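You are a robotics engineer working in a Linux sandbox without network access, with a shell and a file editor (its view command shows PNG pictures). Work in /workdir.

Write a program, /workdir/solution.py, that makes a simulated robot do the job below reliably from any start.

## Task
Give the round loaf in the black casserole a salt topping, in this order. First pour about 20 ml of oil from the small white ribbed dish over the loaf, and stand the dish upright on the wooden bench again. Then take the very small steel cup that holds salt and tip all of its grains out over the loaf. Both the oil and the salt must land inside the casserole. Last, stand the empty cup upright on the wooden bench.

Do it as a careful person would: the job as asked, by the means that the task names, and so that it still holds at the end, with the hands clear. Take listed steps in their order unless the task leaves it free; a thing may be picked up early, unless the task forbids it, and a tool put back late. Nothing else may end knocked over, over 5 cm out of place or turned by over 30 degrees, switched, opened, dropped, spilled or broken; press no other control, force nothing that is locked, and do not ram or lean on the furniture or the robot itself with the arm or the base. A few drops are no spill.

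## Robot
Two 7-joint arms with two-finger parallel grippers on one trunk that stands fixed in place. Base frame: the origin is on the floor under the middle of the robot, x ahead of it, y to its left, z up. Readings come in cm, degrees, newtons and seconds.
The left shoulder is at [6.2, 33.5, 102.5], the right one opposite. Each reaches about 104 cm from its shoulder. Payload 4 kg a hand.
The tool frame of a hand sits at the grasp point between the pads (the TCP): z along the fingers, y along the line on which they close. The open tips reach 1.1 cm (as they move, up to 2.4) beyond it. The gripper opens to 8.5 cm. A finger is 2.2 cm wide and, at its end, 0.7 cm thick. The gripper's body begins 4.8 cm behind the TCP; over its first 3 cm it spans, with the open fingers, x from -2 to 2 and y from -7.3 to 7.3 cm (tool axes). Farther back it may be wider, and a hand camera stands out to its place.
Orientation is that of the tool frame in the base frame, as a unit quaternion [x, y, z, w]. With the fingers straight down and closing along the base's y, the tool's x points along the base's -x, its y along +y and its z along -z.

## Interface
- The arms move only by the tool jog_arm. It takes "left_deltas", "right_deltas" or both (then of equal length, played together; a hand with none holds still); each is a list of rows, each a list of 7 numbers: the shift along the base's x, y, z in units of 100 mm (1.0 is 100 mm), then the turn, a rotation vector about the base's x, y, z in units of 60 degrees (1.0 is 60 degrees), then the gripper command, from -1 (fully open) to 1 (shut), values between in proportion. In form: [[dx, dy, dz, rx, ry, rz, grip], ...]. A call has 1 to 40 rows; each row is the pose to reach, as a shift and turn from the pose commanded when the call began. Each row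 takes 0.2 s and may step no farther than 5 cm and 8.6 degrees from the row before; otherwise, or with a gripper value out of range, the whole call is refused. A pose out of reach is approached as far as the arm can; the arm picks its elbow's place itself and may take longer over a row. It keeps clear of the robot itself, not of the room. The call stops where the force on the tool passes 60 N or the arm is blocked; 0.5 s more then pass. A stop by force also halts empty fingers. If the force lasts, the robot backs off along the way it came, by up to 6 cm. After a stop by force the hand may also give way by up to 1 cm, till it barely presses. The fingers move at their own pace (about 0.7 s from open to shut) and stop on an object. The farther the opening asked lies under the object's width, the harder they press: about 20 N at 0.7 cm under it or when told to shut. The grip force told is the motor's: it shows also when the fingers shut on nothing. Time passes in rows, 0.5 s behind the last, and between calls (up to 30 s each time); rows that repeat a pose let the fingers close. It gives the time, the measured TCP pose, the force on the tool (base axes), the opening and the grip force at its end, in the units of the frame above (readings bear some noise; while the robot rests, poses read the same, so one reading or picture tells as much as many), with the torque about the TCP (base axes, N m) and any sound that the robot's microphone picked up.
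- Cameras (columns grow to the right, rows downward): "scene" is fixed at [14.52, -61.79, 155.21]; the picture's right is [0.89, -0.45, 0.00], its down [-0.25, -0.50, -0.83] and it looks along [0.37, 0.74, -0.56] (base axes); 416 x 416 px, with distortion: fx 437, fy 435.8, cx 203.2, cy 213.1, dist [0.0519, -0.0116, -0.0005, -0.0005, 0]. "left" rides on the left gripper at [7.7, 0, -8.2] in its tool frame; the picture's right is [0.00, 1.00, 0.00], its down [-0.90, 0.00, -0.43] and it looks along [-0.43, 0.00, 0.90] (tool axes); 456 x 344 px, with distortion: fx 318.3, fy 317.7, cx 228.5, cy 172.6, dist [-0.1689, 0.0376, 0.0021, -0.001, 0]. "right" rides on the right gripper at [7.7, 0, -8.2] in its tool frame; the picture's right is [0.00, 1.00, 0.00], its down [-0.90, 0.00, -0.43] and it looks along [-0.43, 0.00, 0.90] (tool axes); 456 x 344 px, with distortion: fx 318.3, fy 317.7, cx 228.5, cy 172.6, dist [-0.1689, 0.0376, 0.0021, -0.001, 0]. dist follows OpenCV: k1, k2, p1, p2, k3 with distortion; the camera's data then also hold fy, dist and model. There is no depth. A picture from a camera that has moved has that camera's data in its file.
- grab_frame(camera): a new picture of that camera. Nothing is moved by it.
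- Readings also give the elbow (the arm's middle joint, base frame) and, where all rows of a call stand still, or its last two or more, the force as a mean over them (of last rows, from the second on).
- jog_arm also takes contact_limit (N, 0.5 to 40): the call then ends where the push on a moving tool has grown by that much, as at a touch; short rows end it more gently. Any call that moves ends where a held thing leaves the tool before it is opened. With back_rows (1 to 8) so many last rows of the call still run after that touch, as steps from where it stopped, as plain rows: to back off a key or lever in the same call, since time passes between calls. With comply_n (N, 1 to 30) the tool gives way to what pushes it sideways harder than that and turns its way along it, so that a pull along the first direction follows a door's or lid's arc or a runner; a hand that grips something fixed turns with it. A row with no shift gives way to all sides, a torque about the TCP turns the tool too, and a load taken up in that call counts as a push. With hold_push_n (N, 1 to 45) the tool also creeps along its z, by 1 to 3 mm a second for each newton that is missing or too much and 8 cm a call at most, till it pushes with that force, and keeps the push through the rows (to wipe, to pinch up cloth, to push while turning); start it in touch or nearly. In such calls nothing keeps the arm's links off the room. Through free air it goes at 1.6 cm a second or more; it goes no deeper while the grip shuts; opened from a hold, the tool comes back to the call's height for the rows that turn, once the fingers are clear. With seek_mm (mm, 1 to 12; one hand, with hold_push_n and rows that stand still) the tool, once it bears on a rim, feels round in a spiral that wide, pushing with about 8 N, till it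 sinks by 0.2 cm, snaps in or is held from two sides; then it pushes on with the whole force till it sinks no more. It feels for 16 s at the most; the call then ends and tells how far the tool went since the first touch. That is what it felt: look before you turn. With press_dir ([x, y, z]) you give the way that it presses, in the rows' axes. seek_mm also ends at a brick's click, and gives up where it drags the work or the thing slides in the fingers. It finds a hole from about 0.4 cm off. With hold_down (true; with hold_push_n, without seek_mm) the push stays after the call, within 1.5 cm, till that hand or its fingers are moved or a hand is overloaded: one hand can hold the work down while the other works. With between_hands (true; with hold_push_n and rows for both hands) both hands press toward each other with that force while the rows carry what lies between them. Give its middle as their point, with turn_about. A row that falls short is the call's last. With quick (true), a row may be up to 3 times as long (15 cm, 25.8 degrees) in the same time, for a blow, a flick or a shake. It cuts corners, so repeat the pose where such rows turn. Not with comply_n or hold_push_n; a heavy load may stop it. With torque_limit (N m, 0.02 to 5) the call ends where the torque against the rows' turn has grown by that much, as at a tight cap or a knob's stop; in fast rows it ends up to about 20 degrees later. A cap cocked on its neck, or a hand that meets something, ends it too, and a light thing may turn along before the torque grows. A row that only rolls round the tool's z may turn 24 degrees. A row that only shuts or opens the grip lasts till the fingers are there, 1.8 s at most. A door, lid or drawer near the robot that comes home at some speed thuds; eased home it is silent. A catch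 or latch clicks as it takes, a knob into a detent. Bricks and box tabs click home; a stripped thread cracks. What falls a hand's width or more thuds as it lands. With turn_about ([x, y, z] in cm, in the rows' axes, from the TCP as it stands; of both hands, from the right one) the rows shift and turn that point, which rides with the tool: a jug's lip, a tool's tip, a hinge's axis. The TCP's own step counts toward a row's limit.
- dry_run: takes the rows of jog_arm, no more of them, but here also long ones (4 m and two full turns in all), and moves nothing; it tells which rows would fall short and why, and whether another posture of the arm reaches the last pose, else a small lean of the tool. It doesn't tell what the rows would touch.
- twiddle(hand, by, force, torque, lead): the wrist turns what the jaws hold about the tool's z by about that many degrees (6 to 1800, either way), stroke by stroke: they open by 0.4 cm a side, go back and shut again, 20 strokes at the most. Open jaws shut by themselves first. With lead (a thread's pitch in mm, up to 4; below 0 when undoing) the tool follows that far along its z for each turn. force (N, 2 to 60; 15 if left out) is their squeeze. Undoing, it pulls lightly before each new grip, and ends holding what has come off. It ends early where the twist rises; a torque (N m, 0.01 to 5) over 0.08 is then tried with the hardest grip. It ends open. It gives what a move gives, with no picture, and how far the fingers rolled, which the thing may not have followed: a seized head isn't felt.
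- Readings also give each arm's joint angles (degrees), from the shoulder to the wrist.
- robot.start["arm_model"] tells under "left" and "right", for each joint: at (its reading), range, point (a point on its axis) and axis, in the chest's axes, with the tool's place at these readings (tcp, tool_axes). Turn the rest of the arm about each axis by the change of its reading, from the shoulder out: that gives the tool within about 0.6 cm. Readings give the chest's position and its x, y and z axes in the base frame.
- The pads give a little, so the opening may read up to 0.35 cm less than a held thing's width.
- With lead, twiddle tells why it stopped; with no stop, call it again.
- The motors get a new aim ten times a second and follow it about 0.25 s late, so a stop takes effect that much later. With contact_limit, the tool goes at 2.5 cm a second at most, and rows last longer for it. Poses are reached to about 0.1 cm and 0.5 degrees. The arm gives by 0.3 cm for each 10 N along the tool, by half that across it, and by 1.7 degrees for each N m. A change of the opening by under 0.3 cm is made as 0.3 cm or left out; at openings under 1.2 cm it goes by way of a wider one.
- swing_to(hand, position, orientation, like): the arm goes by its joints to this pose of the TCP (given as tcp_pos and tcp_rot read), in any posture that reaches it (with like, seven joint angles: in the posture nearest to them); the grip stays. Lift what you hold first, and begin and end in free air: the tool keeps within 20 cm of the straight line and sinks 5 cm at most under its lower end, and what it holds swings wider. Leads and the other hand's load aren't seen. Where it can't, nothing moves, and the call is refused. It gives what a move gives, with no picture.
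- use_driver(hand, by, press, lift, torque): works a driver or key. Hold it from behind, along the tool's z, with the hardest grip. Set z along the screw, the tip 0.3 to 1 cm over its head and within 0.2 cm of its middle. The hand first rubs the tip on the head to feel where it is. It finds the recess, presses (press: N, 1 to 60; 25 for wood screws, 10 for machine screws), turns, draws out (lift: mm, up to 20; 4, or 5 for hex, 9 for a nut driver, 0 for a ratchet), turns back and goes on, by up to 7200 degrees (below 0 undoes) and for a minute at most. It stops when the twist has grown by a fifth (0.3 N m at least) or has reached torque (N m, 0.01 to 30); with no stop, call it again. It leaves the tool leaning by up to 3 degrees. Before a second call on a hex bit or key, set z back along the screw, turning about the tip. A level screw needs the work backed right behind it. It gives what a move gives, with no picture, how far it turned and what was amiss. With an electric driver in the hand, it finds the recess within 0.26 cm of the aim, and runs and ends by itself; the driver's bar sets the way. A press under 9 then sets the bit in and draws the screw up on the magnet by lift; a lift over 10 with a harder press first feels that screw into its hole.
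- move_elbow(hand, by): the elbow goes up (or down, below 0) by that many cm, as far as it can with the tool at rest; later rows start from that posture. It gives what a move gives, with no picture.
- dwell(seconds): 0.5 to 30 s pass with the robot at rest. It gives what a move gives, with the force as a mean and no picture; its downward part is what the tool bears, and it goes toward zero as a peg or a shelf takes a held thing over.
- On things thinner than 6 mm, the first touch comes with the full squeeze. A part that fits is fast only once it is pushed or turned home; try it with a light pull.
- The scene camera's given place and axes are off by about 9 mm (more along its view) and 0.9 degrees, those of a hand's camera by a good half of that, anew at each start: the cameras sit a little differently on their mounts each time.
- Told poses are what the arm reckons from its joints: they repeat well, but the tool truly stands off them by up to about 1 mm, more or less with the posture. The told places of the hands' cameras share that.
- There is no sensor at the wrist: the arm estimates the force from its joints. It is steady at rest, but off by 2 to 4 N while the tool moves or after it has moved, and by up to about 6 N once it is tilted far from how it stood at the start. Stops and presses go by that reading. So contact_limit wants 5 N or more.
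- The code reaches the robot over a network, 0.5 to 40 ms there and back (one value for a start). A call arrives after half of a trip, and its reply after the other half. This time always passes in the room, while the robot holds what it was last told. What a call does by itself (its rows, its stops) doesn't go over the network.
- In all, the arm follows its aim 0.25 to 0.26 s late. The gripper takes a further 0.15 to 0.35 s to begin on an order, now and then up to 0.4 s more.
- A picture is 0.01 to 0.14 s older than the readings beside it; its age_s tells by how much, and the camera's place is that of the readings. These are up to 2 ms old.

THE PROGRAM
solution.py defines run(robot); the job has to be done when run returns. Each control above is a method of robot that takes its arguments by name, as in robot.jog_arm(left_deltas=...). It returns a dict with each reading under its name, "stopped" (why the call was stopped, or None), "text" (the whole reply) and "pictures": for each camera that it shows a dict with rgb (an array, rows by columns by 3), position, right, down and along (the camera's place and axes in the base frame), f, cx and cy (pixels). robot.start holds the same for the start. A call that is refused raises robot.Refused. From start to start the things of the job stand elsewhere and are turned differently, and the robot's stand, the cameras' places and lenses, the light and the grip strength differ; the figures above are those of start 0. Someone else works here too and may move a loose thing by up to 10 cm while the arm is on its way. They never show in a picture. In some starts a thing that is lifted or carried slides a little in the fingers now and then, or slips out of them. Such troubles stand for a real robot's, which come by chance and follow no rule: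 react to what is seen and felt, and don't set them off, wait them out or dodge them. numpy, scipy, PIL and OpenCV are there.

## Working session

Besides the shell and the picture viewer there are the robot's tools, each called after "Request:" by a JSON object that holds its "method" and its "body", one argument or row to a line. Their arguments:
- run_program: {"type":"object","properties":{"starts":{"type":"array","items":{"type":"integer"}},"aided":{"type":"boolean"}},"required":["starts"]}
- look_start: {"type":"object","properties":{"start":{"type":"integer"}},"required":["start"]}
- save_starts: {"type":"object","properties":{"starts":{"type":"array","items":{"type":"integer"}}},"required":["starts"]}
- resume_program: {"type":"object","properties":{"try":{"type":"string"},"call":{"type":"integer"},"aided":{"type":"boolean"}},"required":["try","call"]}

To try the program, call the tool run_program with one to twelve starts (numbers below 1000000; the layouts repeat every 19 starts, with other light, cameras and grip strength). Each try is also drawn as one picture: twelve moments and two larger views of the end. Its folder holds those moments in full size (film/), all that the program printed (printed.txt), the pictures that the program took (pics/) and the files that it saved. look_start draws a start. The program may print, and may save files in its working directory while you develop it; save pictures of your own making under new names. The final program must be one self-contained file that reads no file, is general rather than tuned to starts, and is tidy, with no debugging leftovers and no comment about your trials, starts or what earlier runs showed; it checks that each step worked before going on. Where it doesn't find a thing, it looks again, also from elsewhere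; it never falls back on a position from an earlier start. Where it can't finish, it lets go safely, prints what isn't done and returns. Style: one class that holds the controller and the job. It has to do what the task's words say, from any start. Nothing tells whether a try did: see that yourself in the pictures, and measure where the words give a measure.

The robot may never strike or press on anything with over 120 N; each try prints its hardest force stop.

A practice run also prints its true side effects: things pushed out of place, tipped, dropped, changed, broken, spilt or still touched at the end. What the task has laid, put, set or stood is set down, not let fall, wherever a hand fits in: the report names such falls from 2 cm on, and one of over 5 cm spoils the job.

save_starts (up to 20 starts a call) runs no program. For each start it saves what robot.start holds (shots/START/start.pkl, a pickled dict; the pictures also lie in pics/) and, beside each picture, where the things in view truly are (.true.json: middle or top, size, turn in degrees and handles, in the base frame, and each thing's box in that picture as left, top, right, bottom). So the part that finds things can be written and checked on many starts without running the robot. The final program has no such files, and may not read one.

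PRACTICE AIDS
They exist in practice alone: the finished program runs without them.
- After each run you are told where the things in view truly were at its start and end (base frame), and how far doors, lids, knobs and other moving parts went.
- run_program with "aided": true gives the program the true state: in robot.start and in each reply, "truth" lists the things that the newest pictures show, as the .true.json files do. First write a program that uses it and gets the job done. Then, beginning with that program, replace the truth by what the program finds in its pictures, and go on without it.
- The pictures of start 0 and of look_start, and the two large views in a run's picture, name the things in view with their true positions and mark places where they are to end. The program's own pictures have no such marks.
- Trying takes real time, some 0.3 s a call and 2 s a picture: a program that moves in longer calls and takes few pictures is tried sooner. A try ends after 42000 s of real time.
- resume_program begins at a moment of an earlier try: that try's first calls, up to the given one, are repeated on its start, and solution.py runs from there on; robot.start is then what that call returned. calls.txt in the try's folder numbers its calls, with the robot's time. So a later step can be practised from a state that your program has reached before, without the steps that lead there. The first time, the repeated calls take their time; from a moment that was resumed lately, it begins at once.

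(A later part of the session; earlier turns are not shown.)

View /workdir/dev/sheet0.png

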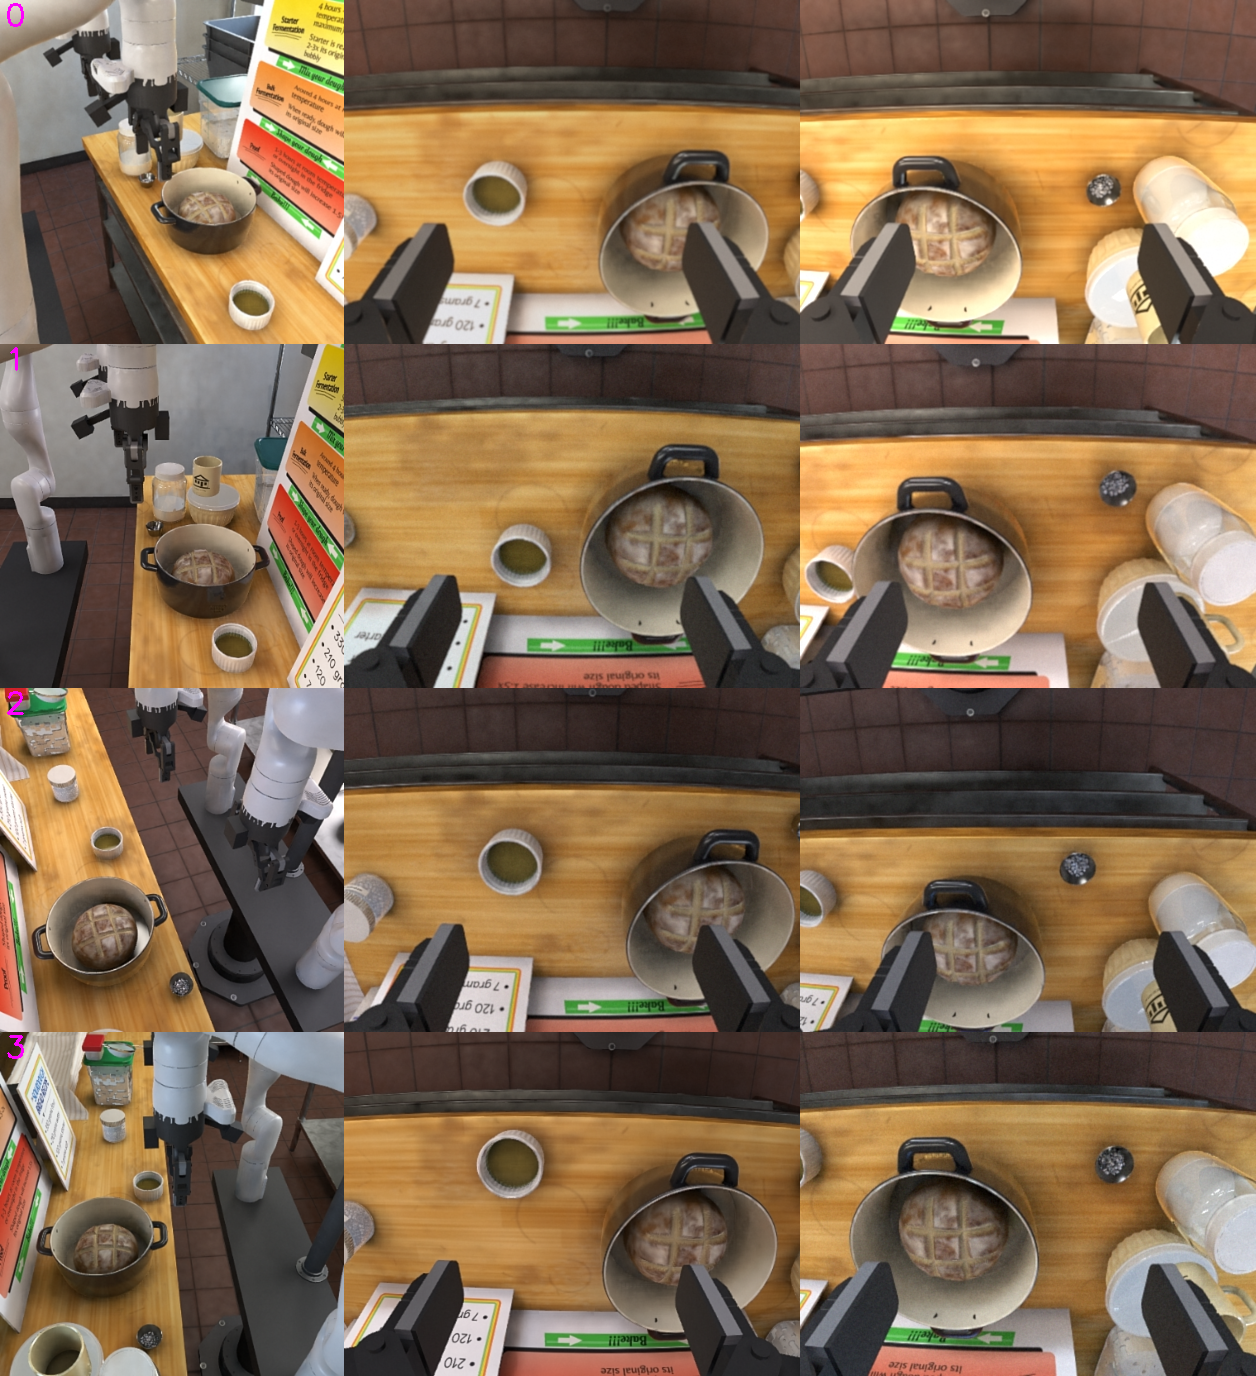

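View /workdir/dev/sheet1.png

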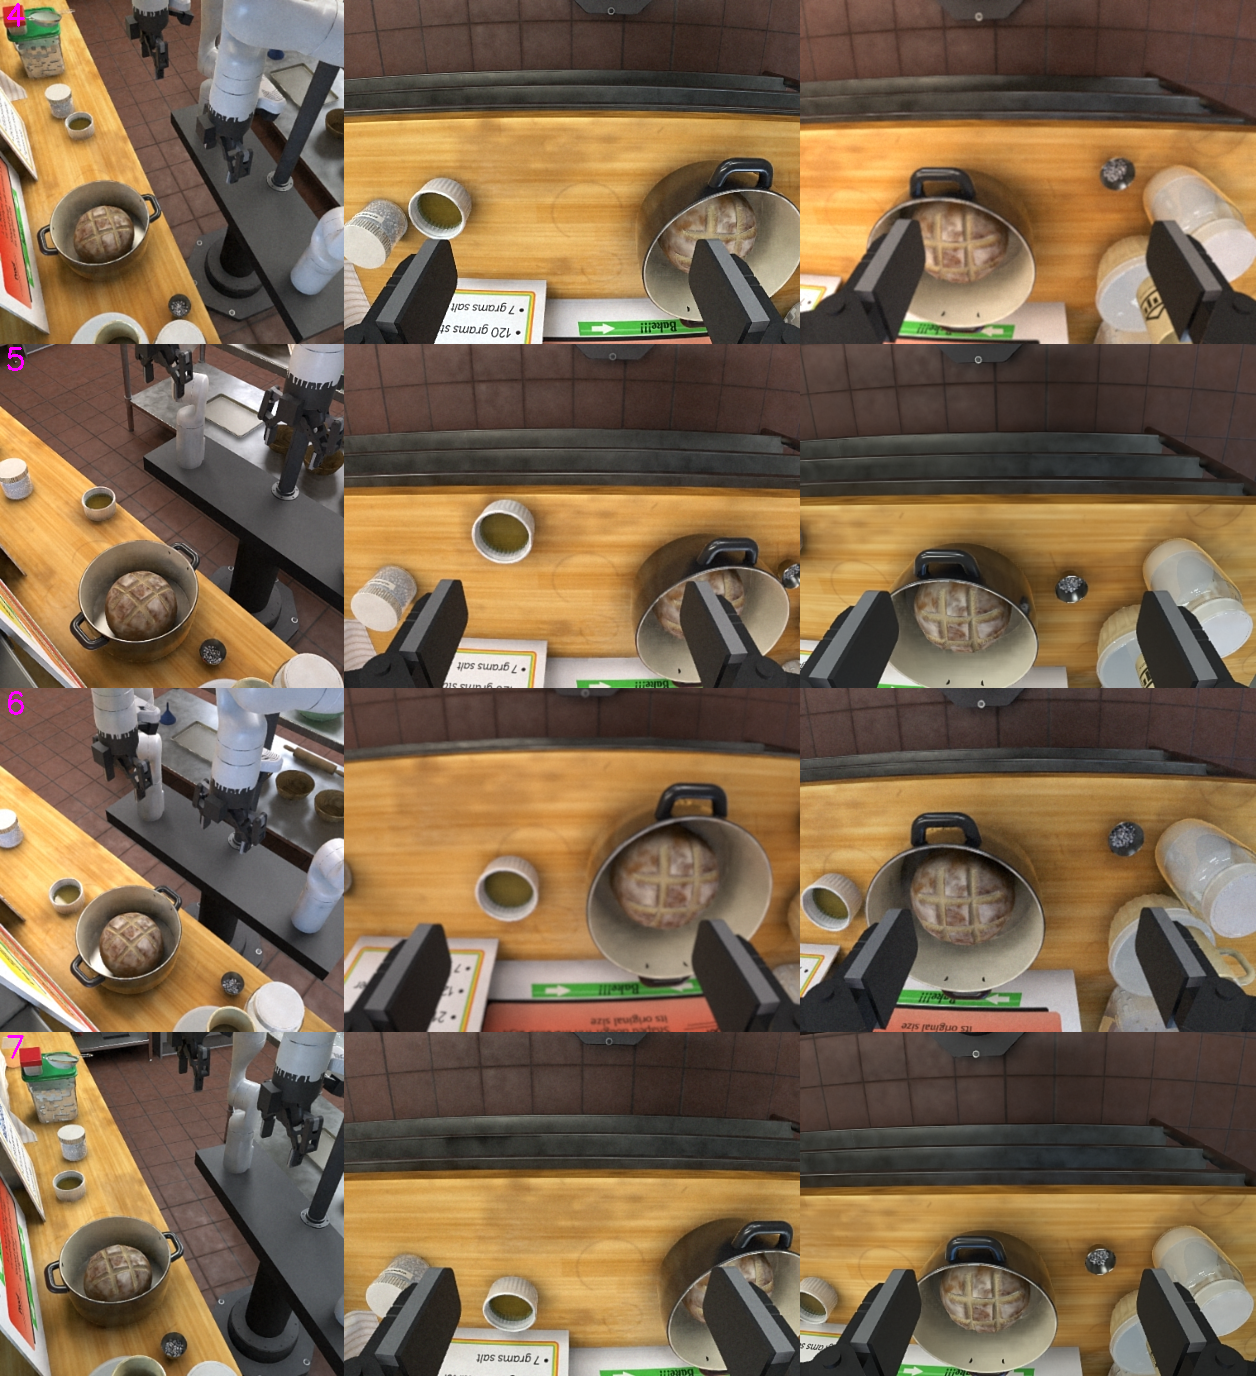

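View /workdir/dev/sheet2.png

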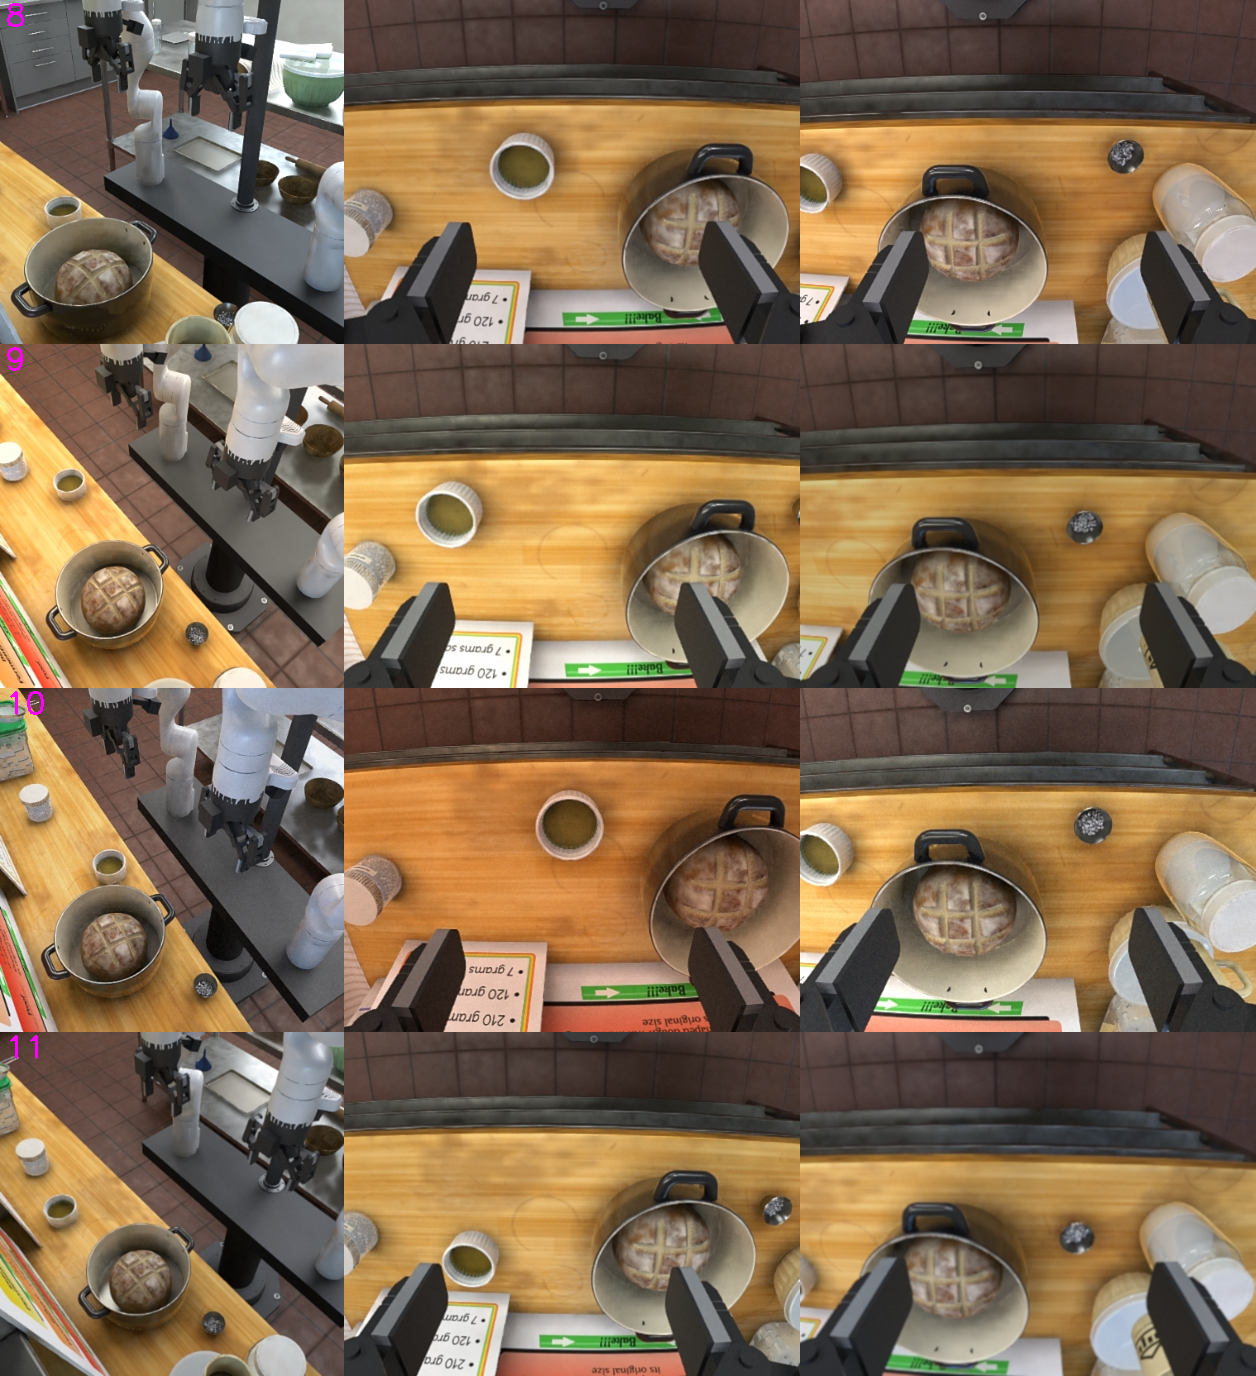

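View /workdir/dev/sheet3.png

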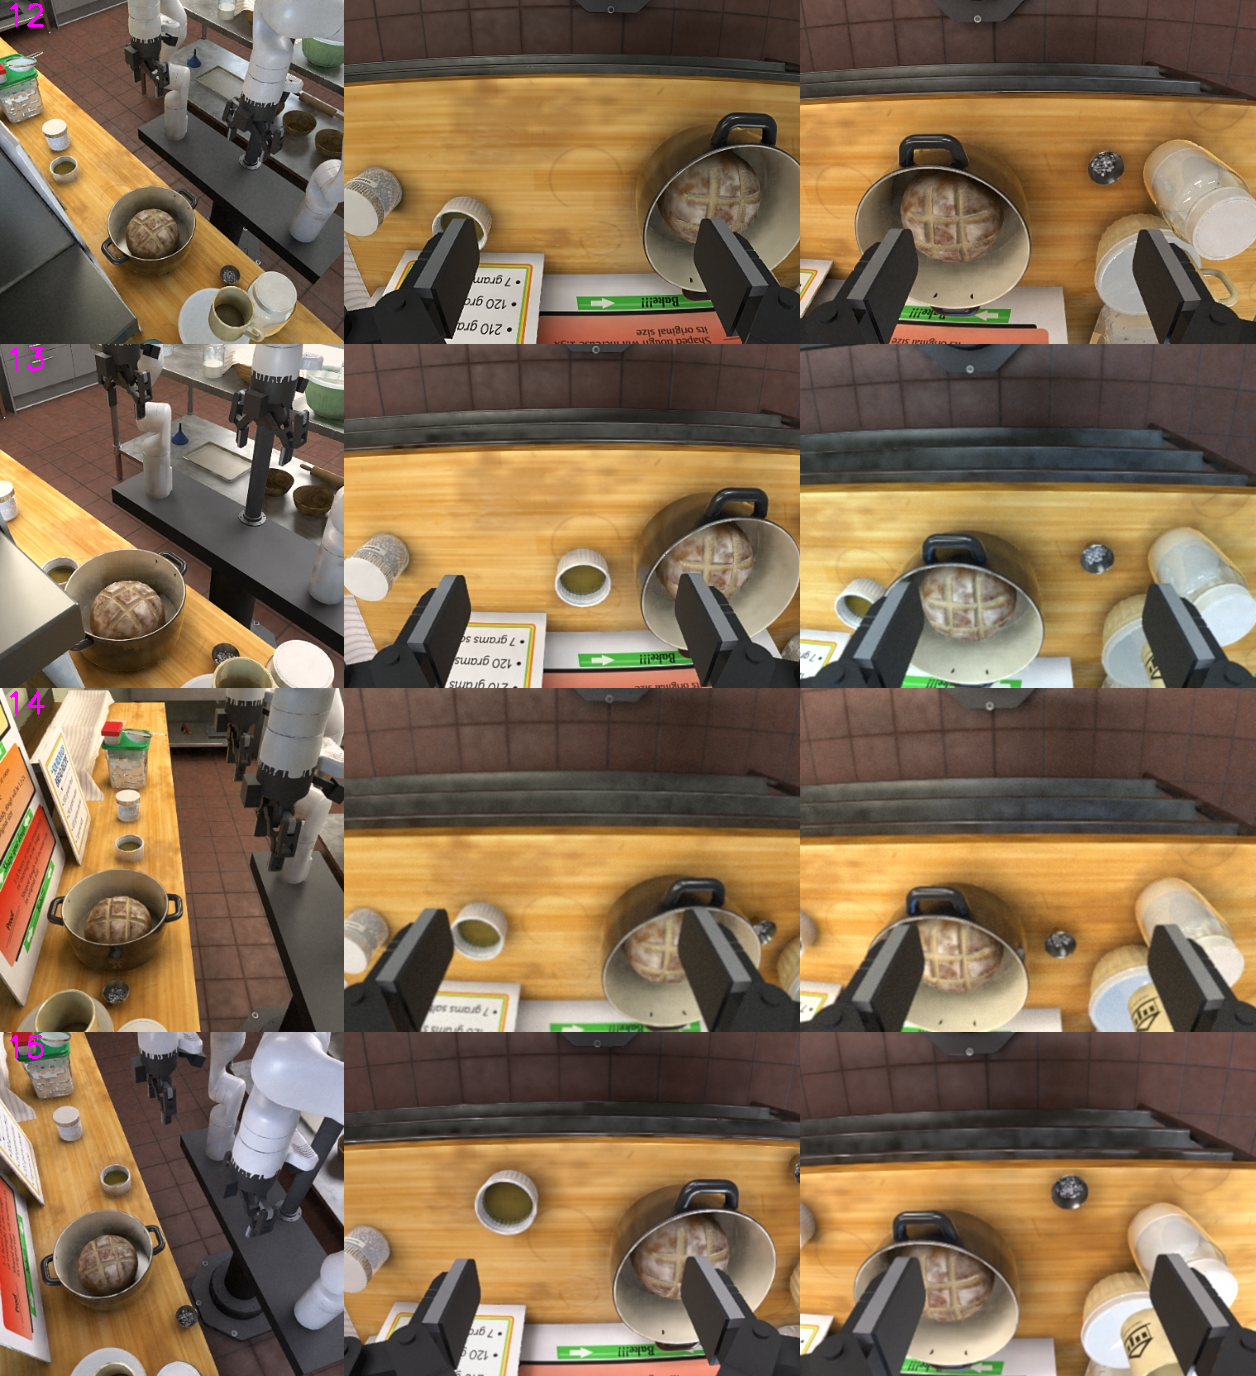

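```bash
cd /workdir; cat > dev/base.py <<'E'
import numpy as np, cv2, pickle, time
from scipy.spatial.transform import Rotation as Rot
def unit(v):
    v=np.asarray(v,float); return v/np.linalg.norm(v)
def rv(axis,deg): return Rot.from_rotvec(unit(axis)*np.radians(deg)).as_matrix()
DOWN=np.diag([-1.,1,-1])
CAM=np.array([7.7,0,-8.2]); CAMA=unit([-0.43,0,0.903])
class B:
    def __init__(s,robot):
        s.r=robot; s.last=robot.start; s.grip={h:(-1.0 if robot.start[h+'_grip_width']>8.3 else 1.0) for h in('left','right')}; s.n=0
    def pose(s,h):
        return np.array(s.last[h+'_tcp_pos']),Rot.from_quat(s.last[h+'_tcp_rot']).as_matrix()
    def path(s,h,poses,grip=None,**kw):
        if grip is not None: s.grip[h]=grip
        p0,R0=s.pose(h)
        for i in range(0,len(poses),40):
            rows=[[*((p-p0)/10),*(np.degrees(Rot.from_matrix(R@R0.T).as_rotvec())/60),s.grip[h]] for p,R in poses[i:i+40]]
            s.last=s.r.jog_arm(**{h+'_deltas':[[float(x) for x in r] for r in rows]},**kw)
            if s.last['stopped']: print('STOP',s.last['stopped']); break
            p0,R0=poses[i:i+40][-1]
        return s.last
    def go(s,h,p=None,R=None,step=4,turn=8,grip=None,hold=0,**kw):
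        p0,R0=s.pose(h)
        p=p0 if p is None else np.asarray(p,float); R=R0 if R is None else R
        w=Rot.from_matrix(R@R0.T).as_rotvec()
        n=max(1,int(np.ceil(max(np.linalg.norm(p-p0)/step,np.degrees(np.linalg.norm(w))/turn))))
        ps=[(p0+(p-p0)*t,Rot.from_rotvec(w*t).as_matrix()@R0) for t in np.arange(1,n+1)/n]
        ps+= [ps[-1]]*hold
        s.path(h,ps,grip,**kw)
        p1,R1=s.pose(h)
        print(h,'err',np.round(p1-p,2),round(np.degrees(Rot.from_matrix(R1@R.T).magnitude()),2),s.last[h+'_joint angles'],s.last[h+'_force'],s.last[h+'_wrist_torque'],s.last[h+'_grip_width'],s.last['clock'])
    def shot(s,c,name):
        r=s.r.grab_frame(camera=c)
        pickle.dump(r,open(f'{name}.pkl','wb'))
        return r
    def truth(s,name):
        t=s.last.get('truth') or s.r.start.get('truth')
        return t
def aim(target,R,dist):
    return np.asarray(target,float)-R@(CAM+CAMA*dist)
E
cat > dev/e1.py <<'E'
def run(robot):
    b=B(robot)
    print(robot.start['truth'])
    dish=np.array([51.4,-25.1,90]); cup=np.array([49.9,26.3,89])
    R=rv([0,1,0],25.5)@DOWN
    b.go('right',aim(dish,R,30),R); print(b.last['text']); print(b.last.keys(), list(b.last['pictures']))
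    r=b.shot('right','d0'); print(r.keys(), r['text'])
    b.go('right',aim(dish,R,18),R); b.shot('right','d1')
    b.go('right',aim(dish,DOWN,18),DOWN); b.shot('right','d2')
    R=rv([0,1,0],-35)@DOWN
    b.go('right',aim(dish,R,21)+[0,0,3],R); b.shot('right','d3')
    b.go('right',[35,-20,120],DOWN)
    b.go('left',aim(cup,DOWN,22),DOWN); b.shot('left','c0')
    b.go('left',aim(cup,DOWN,17),DOWN); b.shot('left','c1')
    R=rv([0,1,0],-35)@DOWN
    b.go('left',aim(cup,R,20)+[0,-2,2],R); b.shot('left','c2')
    b.go('left',[35,20,120],DOWN)
    # look at the right gripper from the left one
    b.go('right',[42,-12,118],DOWN)
    R=rv([1,0,0],-90)@rv([0,0,1],-90)@rv([0,1,0],25.5)@DOWN
    b.go('left',[42,24,122],rv([0,0,1],-90)@DOWN)
    b.go('left',aim([42,-12,127],R,40),R); b.shot('left','g0')
    b.go('right',None,rv([0,0,1],90)@DOWN); b.shot('left','g1')
    b.go('right',grip=-0.55,hold=5); b.shot('left','g2')
    b.go('right',grip=0.6,hold=5); b.shot('left','g3')
    b.shot('scene','g4')
E
cat dev/base.py dev/e1.py > solution.py
```

```text
(no output)
```

Request:
{"method": "run_program", "body": {
  "starts": [0],
  "aided": true
}}

```text
start 0: the program ran to its end; ended at 33 s after 27 calls; force stops 1, the hardest at 72 N; side effects: none; picture: runs/002_start0/film.png
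truly, at the start (base frame, cm): oil dish middle [51.4, -25.1, 89.3], turned -65.0 degrees; casserole middle [57.0, 2.0, 92.6], turned 0.0 degrees; steel measuring cup middle [49.9, 26.3, 88.5], turned -107.0 degrees; jar lid middle [50.4, 37.0, 102.7], turned -90.0 degrees; cream mug middle [61.0, 35.4, 102.5], turned 100.0 degrees; wide starter jar middle [50.4, 37.0, 95.2], turned -90.0 degrees; sourdough loaf middle [56.9, 2.0, 91.0]; small ribbed bowl lid middle [63.6, 31.9, 96.9], turned -90.0 degrees
truly, at the end (base frame, cm): oil dish middle [51.4, -25.1, 89.3], turned -65.0 degrees; casserole middle [57.0, 2.0, 92.6], turned 0.0 degrees; timber bench top [63.0, -60.0, 87.0], turned -90.0 degrees; steel measuring cup middle [49.9, 26.3, 88.5], turned -107.0 degrees; sourdough loaf middle [56.9, 2.0, 91.0]; jar lid middle [50.4, 36.5, 102.7], turned -84.0 degrees; cream mug middle [61.5, 35.3, 102.5], turned 99.0 degrees; process poster board middle [79.7, -4.4, 123.0], turned -90.0 degrees; wide starter jar middle [50.4, 36.5, 95.2], turned -84.0 degrees; small ribbed bowl lid middle [64.0, 31.8, 96.9], turned -91.0 degrees; recipe sign middle [76.6, -37.7, 104.0], turned -90.0 degrees
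]]
dict_keys(['stopped', 'text', 'clock', 'left_tcp_pos', 'left_tcp_rot', 'left_force', 'left_wrist_torque', 'left_grip_width', 'left_grip_force', 'left_joint angles', 'left_elbow', 'right_tcp_pos', 'right_tcp_rot', 'right_force', 'right_wrist_torque', 'right_grip_width', 'right_grip_force', 'right_joint angles', 'right_elbow', 'right hand out of reach, approached as far as the arm can', "right joints allow a turn about the tool's z of", 'chest position', 'chest axes', 'truth', 'pictures']) []
dict_keys(['stopped', 'text', 'taken', 'truth', 'pictures']) taken
right err [-0.01  0.03  0.01] 0.22 [5.9, 49.0, -3.3, 50.1, -1.2, 106.3, 171.2] [0.6, -0.3, 0.5] [-0.17, 0.3, -0.2] 8.51 3.8
right err [-0.02  0.01  0.01] 0.28 [4.3, 24.1, -8.2, 88.5, 3.9, 67.6, 166.6] [0.9, -1.3, 0.5] [0.14, 0.39, -0.26] 8.51 5.1
right err [-0.02 -0.02 -0.02] 0.12 [7.5, -5.2, -11.9, 129.9, 25.3, 23.8, 139.9] [0.2, -1.1, -1.2] [0.26, -0.12, 0.09] 8.51 6.6
right err [ 0.01 -0.03 -0.01] 0.26 [15.2, 1.6, -9.0, 76.7, 0.2, 101.7, 156.1] [0.4, -1.5, -0.2] [0.21, 0.1, -0.25] 8.51 8.6
left err [-0.02 -0.03 -0.02] 0.34 [8.4, 18.3, -0.8, 91.8, 0.5, 70.0, 170.9] [-1.4, -0.3, 1.6] [-0.01, -0.27, -0.06] 8.51 10.7
STOP stopped in row 2 (left hand): the force on the tool passed its limit at 72 N (the readings are from after the stop); the commanded pose is now the measured one
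left err [-0.22 -0.24  4.18] 6.38 [12.6, 19.2, -0.1, 91.6, 6.2, 67.0, 163.3] [-1.8, -2.6, -0.3] [0.29, -0.28, -0.02] 8.51 11.8
left err [ 0.02 -0.09  0.03] 1.26 [13.3, -3.1, -8.0, 133.7, 33.5, 19.2, 130.3] [0.5, -0.1, -2.2] [0.05, -0.22, 0.01] 8.51 13.7
left err [-0.03  0.01 -0.04] 0.26 [20.8, 1.3, -3.3, 77.0, 0.2, 101.5, 155.9] [-2.2, 0.7, 0.4] [-0.19, -0.42, 0.08] 8.51 16.0
right err [ 0.02  0.05 -0.05] 0.32 [21.8, 15.6, -12.3, 64.0, 3.2, 100.9, 147.1] [0.0, 0.2, -1.3] [-0.04, 0.05, -0.11] 8.51 17.2
left err [-2.76 -1.57 -0.88] 35.39 [-31.3, 35.3, -107.1, 68.1, 38.2, 117.6, 175.3] [-1.5, 0.0, -1.5] [-0.02, -0.27, 0.08] 8.51 22.3
left err [-0.14 -0.03 -0.18] 1.11 [-18.8, 75.9, -175.3, 82.0, 69.3, 109.9, 175.4] [2.9, 0.3, -0.2] [-0.11, 0.2, -0.71] 8.51 24.8
right err [-0.12 -0.01 -0.18] 23.0 [-8.5, 42.9, -103.4, 63.8, 48.5, 117.5, 175.2] [0.9, -1.6, -0.2] [0.32, 0.23, -0.18] 8.51 27.7
right err [0.   0.01 0.01] 0.16 [-8.5, 42.8, -103.3, 63.8, 48.4, 117.5, 175.2] [0.9, -1.6, -0.2] [0.34, 0.23, -0.18] 6.64 30.0
right err [0. 0. 0.] 0.0 [-8.5, 42.8, -103.3, 63.8, 48.4, 117.5, 175.2] [0.8, -1.6, -0.2] [0.34, 0.22, -0.18] 1.76 32.8
```

```bash
cd /workdir; ls runs/002_start0 runs/002_start0/pics runs/002_start0/film; cut -c1-900 runs/002_start0/printed.txt | sed -n 2,40p; cat runs/002_start0/calls.txt | cut -c1-200 | head -8
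cat > dev/sheet.py <<'E'
import sys,cv2,numpy as np,pickle
def sheet(ims,out,cols=3,size=None,labels=None):
    size=size or (456,344)
    t=[]
    for i,im in enumerate(ims):
        h,w=im.shape[:2]; k=min(size[0]/w,size[1]/h); im=cv2.resize(im,(int(w*k),int(h*k)),interpolation=cv2.INTER_CUBIC if k>1 else cv2.INTER_AREA)
        c=np.zeros((size[1],size[0],3),np.uint8); c[:im.shape[0],:im.shape[1]]=im
        if labels: cv2.putText(c,str(labels[i]),(4,16),0,0.5,(255,0,255),1)
        t.append(c)
    while len(t)%cols: t.append(t[0]*0)
    cv2.imwrite(out,np.vstack([np.hstack(t[i:i+cols]) for i in range(0,len(t),cols)]))
if __name__=='__main__':
    out=sys.argv[1]; cols=int(sys.argv[2]); k=float(sys.argv[3])
    sheet([cv2.imread(f) for f in sys.argv[4:]],out,cols,(int(456*k),int(344*k)),[f.split('/')[-1] for f in sys.argv[4:]])
E
python3 dev/sheet.py dev/v.png 3 1 $(ls runs/002_start0/pics/*.png | grep -v 000_)
```

```text
runs/002_start0:
c0.pkl
c1.pkl
c2.pkl
calls.txt
d0.pkl
d1.pkl
d2.pkl
d3.pkl
film
film.png
g0.pkl
g1.pkl
g2.pkl
g3.pkl
g4.pkl
pics
printed.txt
solution.py

runs/002_start0/film:
00_0s.png
01_5s.png
02_5s.png
03_11s.png
04_16s.png
05_22s.png
06_22s.png
07_28s.png
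08_33s.png
09_33s.png
10_33s.png
11_33s.png

runs/002_start0/pics:
000_left.json
000_left.png
000_right.json
000_right.png
000_scene.json
000_scene.png
002_right.json
002_right.png
004_right.json
004_right.png
007_right.json
007_right.png
009_right.json
009_right.png
013_left.json
013_left.png
015_left.json
015_left.png
017_left.json
017_left.png
024_left.json
024_left.png
027_left.json
027_left.png
029_left.json
029_left.png
032_left.json
032_left.png
033_scene.json
033_scene.png
right err [-4.8   2.67  3.48] 6.75 [9.1, 34.9, -4.1, 46.0, -2.3, 117.5, 166.4] [0.8, -1.6, -1.2] [0.31, 0.39, -0.34] 8.51 2.2
clock: 2.2
left_tcp_pos: [34.61, 14.71, 123.26]
left_tcp_rot: [0.002, 1.0, 0.0, 0.0]
left_force: [-0.1, 1.4, 0.9]
left_wrist_torque: [-0.21, -0.05, 0.03]
left_grip_width: 8.51
left_grip_force: 0.1
left_joint angles: [25.7, 5.9, -7.9, 66.0, 0.9, 108.3, 146.9]
left_elbow: [10.0, 31.7, 144.29]
right_tcp_pos: [50.04, -22.43, 112.76]
right_tcp_rot: [0.0, 0.987, 0.003, -0.163]
right_force: [0.8, -1.6, -1.2]
right_wrist_torque: [0.31, 0.39, -0.34]
right_grip_width: 8.51
right_grip_force: 0.1
right_joint angles: [9.1, 34.9, -4.1, 46.0, -2.3, 117.5, 166.4]
right_elbow: [29.79, -29.69, 137.0]
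right hand out of reach, approached as far as the arm can: row 6 (row 6: joint 6 at its end (1 is at the shoulder); short by 2.7 cm and 3.0 degrees)
right joints allow a turn about the tool's z of: [340.0, -10.0]
chest position: [0.0, -0.0, 102.49]
chest axes: [[1.0, 0.0, 0.0], [0.0, 1.0, 0.0], [0.0, 0.0, 1.0]]
dict_keys(['stopped', 'text', 'clock', 'left_tcp_pos', 'left_tcp_rot', 'left_force', 'left_wrist_torque', 'left_grip_width', 'left_grip_force', 'left_joint angles', 'left_elbow', 'right_tcp_pos', 'right_tcp_rot', 'right_force', 'right_wrist_torque', 'right_grip_width', 'right_grip_force', 'right_joint angles', 'right_elbow', 'right hand out of reach, approached as far as the arm can', "right joints allow a turn about the tool's z of", 'chest position', 'chest axes', 'truth', 'pictures']) []
dict_keys(['stopped', 'text', 'taken', 'truth', 'pictures']) taken
right err [-0.01  0.03  0.01] 0.22 [5.9, 49.0, -3.3, 50.1, -1.2, 106.3, 171.2] [0.6, -0.3, 0.5] [-0.17, 0.3, -0.2] 8.51 3.8
right err [-0.02  0.01  0.01] 0.28 [4.3, 24.1, -8.2, 88.5, 3.9, 67.6, 166.6] [0.9, -1.3, 0.5] [0.14, 0.39, -0.26] 8.51 5.1
right err [-0.02 -0.02 -0.02] 0.12 [7.5, -5.2, -11.9, 129.9, 25.3, 23.8, 139.9] [0.2, -1.1, -1.2] [0.26, -0.12, 0.09] 8.51 6.6
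right err [ 0.01 -0.03 -0.01] 0.26 [15.2, 1.6, -9.0, 76.7, 0.2, 101.7, 156.1] [0.4, -1.5, -0.2] [0.21, 0.1, -0.25] 8.51 8.6
left err [-0.02 -0.03 -0.02] 0.34 [8.4, 18.3, -0.8, 91.8, 0.5, 70.0, 170.9] [-1.4, -0.3, 1.6] [-0.01, -0.27, -0.06] 8.51 10.7
STOP stopped in row 2 (left hand): the force on the tool passed its limit at 72 N (the readings are from after the stop); the commanded pose is now the measured one
left err [-0.22 -0.24  4.18] 6.38 [12.6, 19.2, -0.1, 91.6, 6.2, 67.0, 163.3] [-1.8, -2.6, -0.3] [0.29, -0.28, -0.02] 8.51 11.8
left err [ 0.02 -0.09  0.03] 1.26 [13.3, -3.1, -8.0, 133.7, 33.5, 19.2, 130.3] [0.5, -0.1, -2.2] [0.05, -0.22, 0.01] 8.51 13.7
left err [-0.03  0.01 -0.04] 0.26 [20.8, 1.3, -3.3, 77.0, 0.2, 101.5, 155.9] [-2.2, 0.7, 0.4] [-0.19, -0.42, 0.08] 8.51 16.0
right err [ 0.02  0.05 -0.05] 0.32 [21.8, 15.6, -12.3, 64.0, 3.2, 100.9, 147.1] [0.0, 0.2, -1.3] [-0.04, 0.05, -0.11] 8.51 17.2
left err [-2.76 -1.57 -0.88] 35.39 [-31.3, 35.3, -107.1, 68.1, 38.2, 117.6, 175.3] [-1.5, 0.0, -1.5] [-0.02, -0.27, 0.08] 8.51 22.3
left err [-0.14 -0.03 -0.18] 1.11 [-18.8, 75.9, -175.3, 82.0, 69.3, 109.9, 175.4] [2.9, 0.3, -0.2] [-0.11, 0.2, -0.71] 8.51 24.8
right err [-0.12 -0.01 -0.18] 23.0 [-8.5, 42.9, -103.4, 63.8, 48.5, 117.5, 175.2] [0.9, -1.6, -0.2] [0.32, 0.23, -0.18] 8.51 27.7
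right err [0.   0.01 0.01] 0.16 [-8.5, 42.8, -103.3, 63.8, 48.4, 117.5, 175.2] [0.9, -1.6, -0.2] [0.34, 0.23, -0.18] 6.64 30.0
right err [0. 0. 0.] 0.0 [-8.5, 42.8, -103.3, 63.8, 48.4, 117.5, 175.2] [0.8, -1.6, -0.2] [0.34, 0.22, -0.18] 1.76 32.8
1 2.2 s jog_arm
2 2.2 s grab_frame
3 3.8 s jog_arm
4 3.8 s grab_frame
5 5.1 s jog_arm
6 5.1 s grab_frame
7 6.6 s jog_arm
8 6.6 s grab_frame
```

View /workdir/dev/v.png

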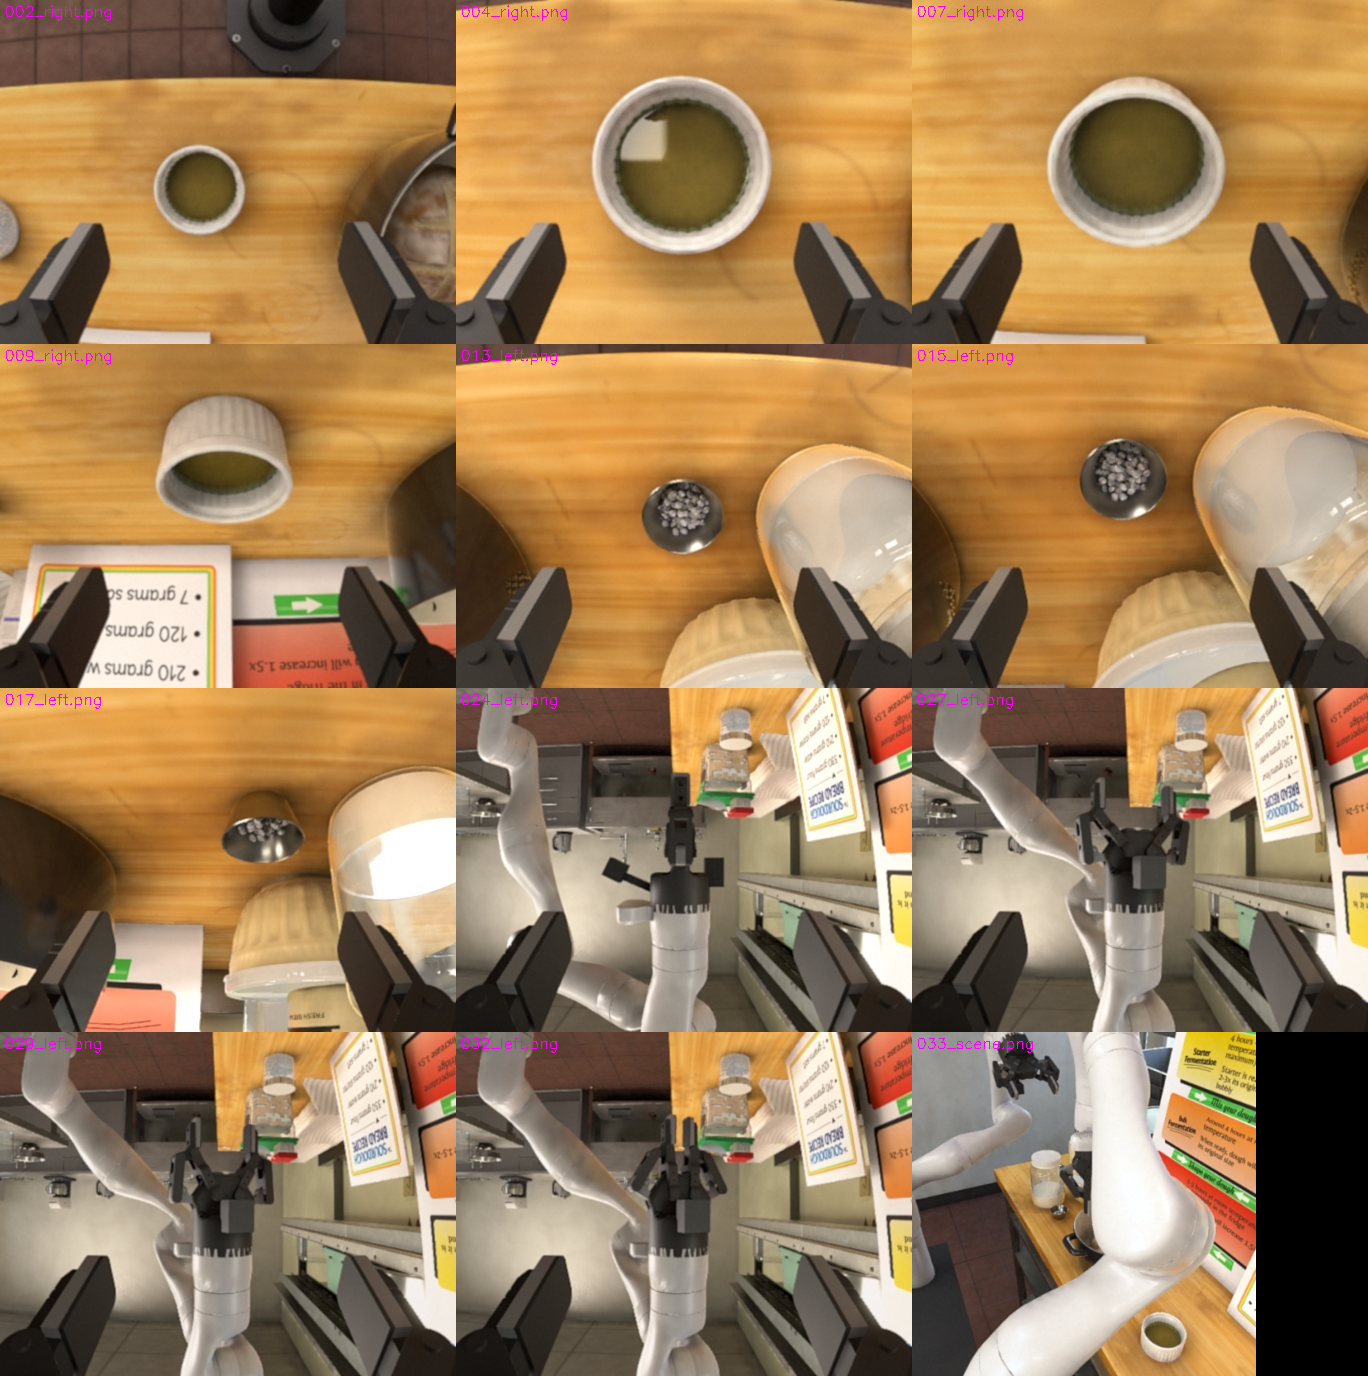

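```bash
cd /workdir; cat > dev/cam.py <<'E'
import numpy as np, cv2, pickle, json
class Cam:
    def __init__(s,p):
        s.rgb=p['rgb']; s.o=np.array(p['position'],float); s.R=np.array([p['right'],p['down'],p['along']],float)
        s.K=np.array([[p['f'],0,p['cx']],[0,p.get('fy',p['f']),p['cy']],[0,0,1]]); s.d=np.array(p.get('dist',[0]*5),float)
    def proj(s,P):
        P=np.asarray(P,float); c=(P-s.o)@s.R.T; x=c[...,0]/c[...,2]; y=c[...,1]/c[...,2]; r=x*x+y*y; k1,k2,p1,p2,k3=s.d
        g=1+r*(k1+r*(k2+r*k3))
        return np.stack([s.K[0,0]*(x*g+2*p1*x*y+p2*(r+2*x*x))+s.K[0,2], s.K[1,1]*(y*g+p1*(r+2*y*y)+2*p2*x*y)+s.K[1,2]],-1)
    def ray(s,uv):
        n=cv2.undistortPoints(np.asarray(uv,float).reshape(-1,1,2),s.K,s.d).reshape(-1,2)
        return np.c_[n,np.ones(len(n))]@s.R
    def onz(s,uv,z):
        d=s.ray(uv); return s.o+d*((z-s.o[2])/d[:,2])[:,None]
    def plane(s,o,u,v,nu,nv):
        U,V=np.meshgrid(np.arange(nu),np.arange(nv))
        uv=s.proj(np.asarray(o)+U[...,None]*np.asarray(u)+V[...,None]*np.asarray(v)).astype(np.float32)
        return cv2.remap(s.rgb,uv[...,0],uv[...,1],cv2.INTER_CUBIC)
def load(f):
    r=pickle.load(open(f,'rb')); return Cam(list(r['pictures'].values())[0])
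def loadpic(f):
    p=json.load(open(f.replace('.png','.json'))); p['rgb']=cv2.imread(f)[:,:,::-1].copy(); return Cam(p)
def circ(c,r,n=90):
    a=np.arange(n)*2*np.pi/n; return np.asarray(c,float)+r*np.c_[np.cos(a),np.sin(a),0*a]
E
cat > dev/t1.py <<'E'
import sys; sys.path.insert(0,'dev')
from cam import *
from scipy.spatial.transform import Rotation as Rot
D='runs/002_start0/'
def grid(im,k,x0,y0):
    im=np.ascontiguousarray(im)
    for x in range(int(x0),int(x0+im.shape[1]/k)+1):
        if x%2==0:
            cv2.line(im,(int((x-x0)*k),0),(int((x-x0)*k),im.shape[0]),(0,255,255) if x%10==0 else (0,120,255),1)
            cv2.putText(im,str(x),(int((x-x0)*k)+1,10),0,0.35,(255,255,0),1)
    for y in range(int(y0),int(y0+im.shape[0]/k)+1):
        if y%2==0:
            cv2.line(im,(0,int((y-y0)*k)),(im.shape[1],int((y-y0)*k)),(0,255,255) if y%10==0 else (0,120,255),1)
            cv2.putText(im,str(y),(1,int((y-y0)*k)-1),0,0.35,(255,255,0),1)
    return im
k=20; out=[]
c=load(D+'g0.pkl'); o=np.array([42,-12,118.]); R=np.diag([-1.,1,-1])
g=lambda im:(255*(im/255.)**0.6).astype(np.uint8)
out.append(grid(g(c.plane(o+R@[-10,0,-32],R[:,0]/k,R[:,2]/k,24*k,36*k)),k,-10,-32))
for n in ('g1','g3'):
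    c=load(D+n+'.pkl'); R=Rot.from_euler('z',67,degrees=True).as_matrix()@np.diag([-1.,1,-1]); o=np.array([41.88,-12,117.82])
    out.append(grid(g(c.plane(o+R@[0,-10,-32],R[:,1]/k,R[:,2]/k,20*k,36*k)),k,-10,-32))
cv2.imwrite('dev/v.png',np.hstack(out)[:,:,::-1])
ims=[]
for n,(u,v) in (('d1',(225,165)),('d2',(225,165)),('d3',(225,115)),('c0',(226,172)),('c1',(211,135)),('c2',(262,140))):
    c=load(D+n+'.pkl'); h=100 if n[0]=='d' else 50
    ims.append(cv2.resize(c.rgb[v-h:v+h,u-h:u+h],(500,500),interpolation=cv2.INTER_CUBIC))
cv2.imwrite('dev/v2.png',np.vstack([np.hstack(ims[:3]),np.hstack(ims[3:])])[:,:,::-1])
print(pickle.load(open(D+'d1.pkl','rb'))['truth'])
E
python3 dev/t1.py
```

```text
[{'name': 'oil dish', 'centre': [51.4, -25.1, 89.3], 'size': [9.0, 8.8, 4.6], 'yaw': -65.0, 'tilt': 0, 'foot_top_z': [87.0, 91.6]}, {'name': 'casserole', 'centre': [57.0, 2.0, 92.6], 'size': [30.8, 24.3, 11.1], 'yaw': 0.0, 'tilt': 0, 'foot_top_z': [87.0, 98.1], 'handles': [[71.5, 2.0, 96.5], [42.5, 2.0, 96.5]]}, {'name': 'steel measuring cup', 'centre': [49.9, 26.3, 88.5], 'size': [5.4, 5.3, 3.1], 'yaw': -107.0, 'tilt': 0, 'foot_top_z': [87.0, 90.1]}, {'name': 'recipe sign', 'centre': [76.6, -37.7, 104.0], 'size': [26.4, 12.7, 34.0], 'yaw': -90.0, 'tilt': 0, 'foot_top_z': [87.0, 121.0]}, {'name': 'sourdough loaf', 'centre': [56.9, 2.0, 91.0], 'corners': [[64.7, 4.9, 89.5], [54.8, 9.4, 89.0], [49.4, -1.3, 89.3], [59.3, -5.8, 89.5]], 'top_z': 96.0}, {'name': 'jar lid', 'centre': [50.4, 37.0, 102.7], 'size': [9.0, 9.0, 2.2], 'yaw': -90.0, 'tilt': 0, 'foot_top_z': [101.7, 103.8]}, {'name': 'cream mug', 'centre': [61.0, 35.4, 102.5], 'size': [12.3, 8.4, 9.8], 'yaw': 100.0, 'tilt': 0, 'foot_top_z': [97.6, 107.4], 'handles': [[60.1, 40.7, 103.2]]}, {'name': 'wide starter jar', 'centre':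 [50.4, 37.0, 95.2], 'size': [11.2, 10.9, 16.5], 'yaw': -90.0, 'tilt': 0, 'foot_top_z': [87.0, 103.5]}, {'name': 'process poster board', 'centre': [79.7, -4.4, 123.0], 'size': [49.4, 0.5, 72.4], 'yaw': -90.0, 'tilt': 7, 'foot_top_z': [87.0, 159.0]}, {'name': 'small ribbed bowl lid', 'centre': [63.6, 31.9, 96.9], 'size': [16.5, 16.5, 1.3], 'yaw': -90.0, 'tilt': 0, 'foot_top_z': [96.3, 97.6]}]
```

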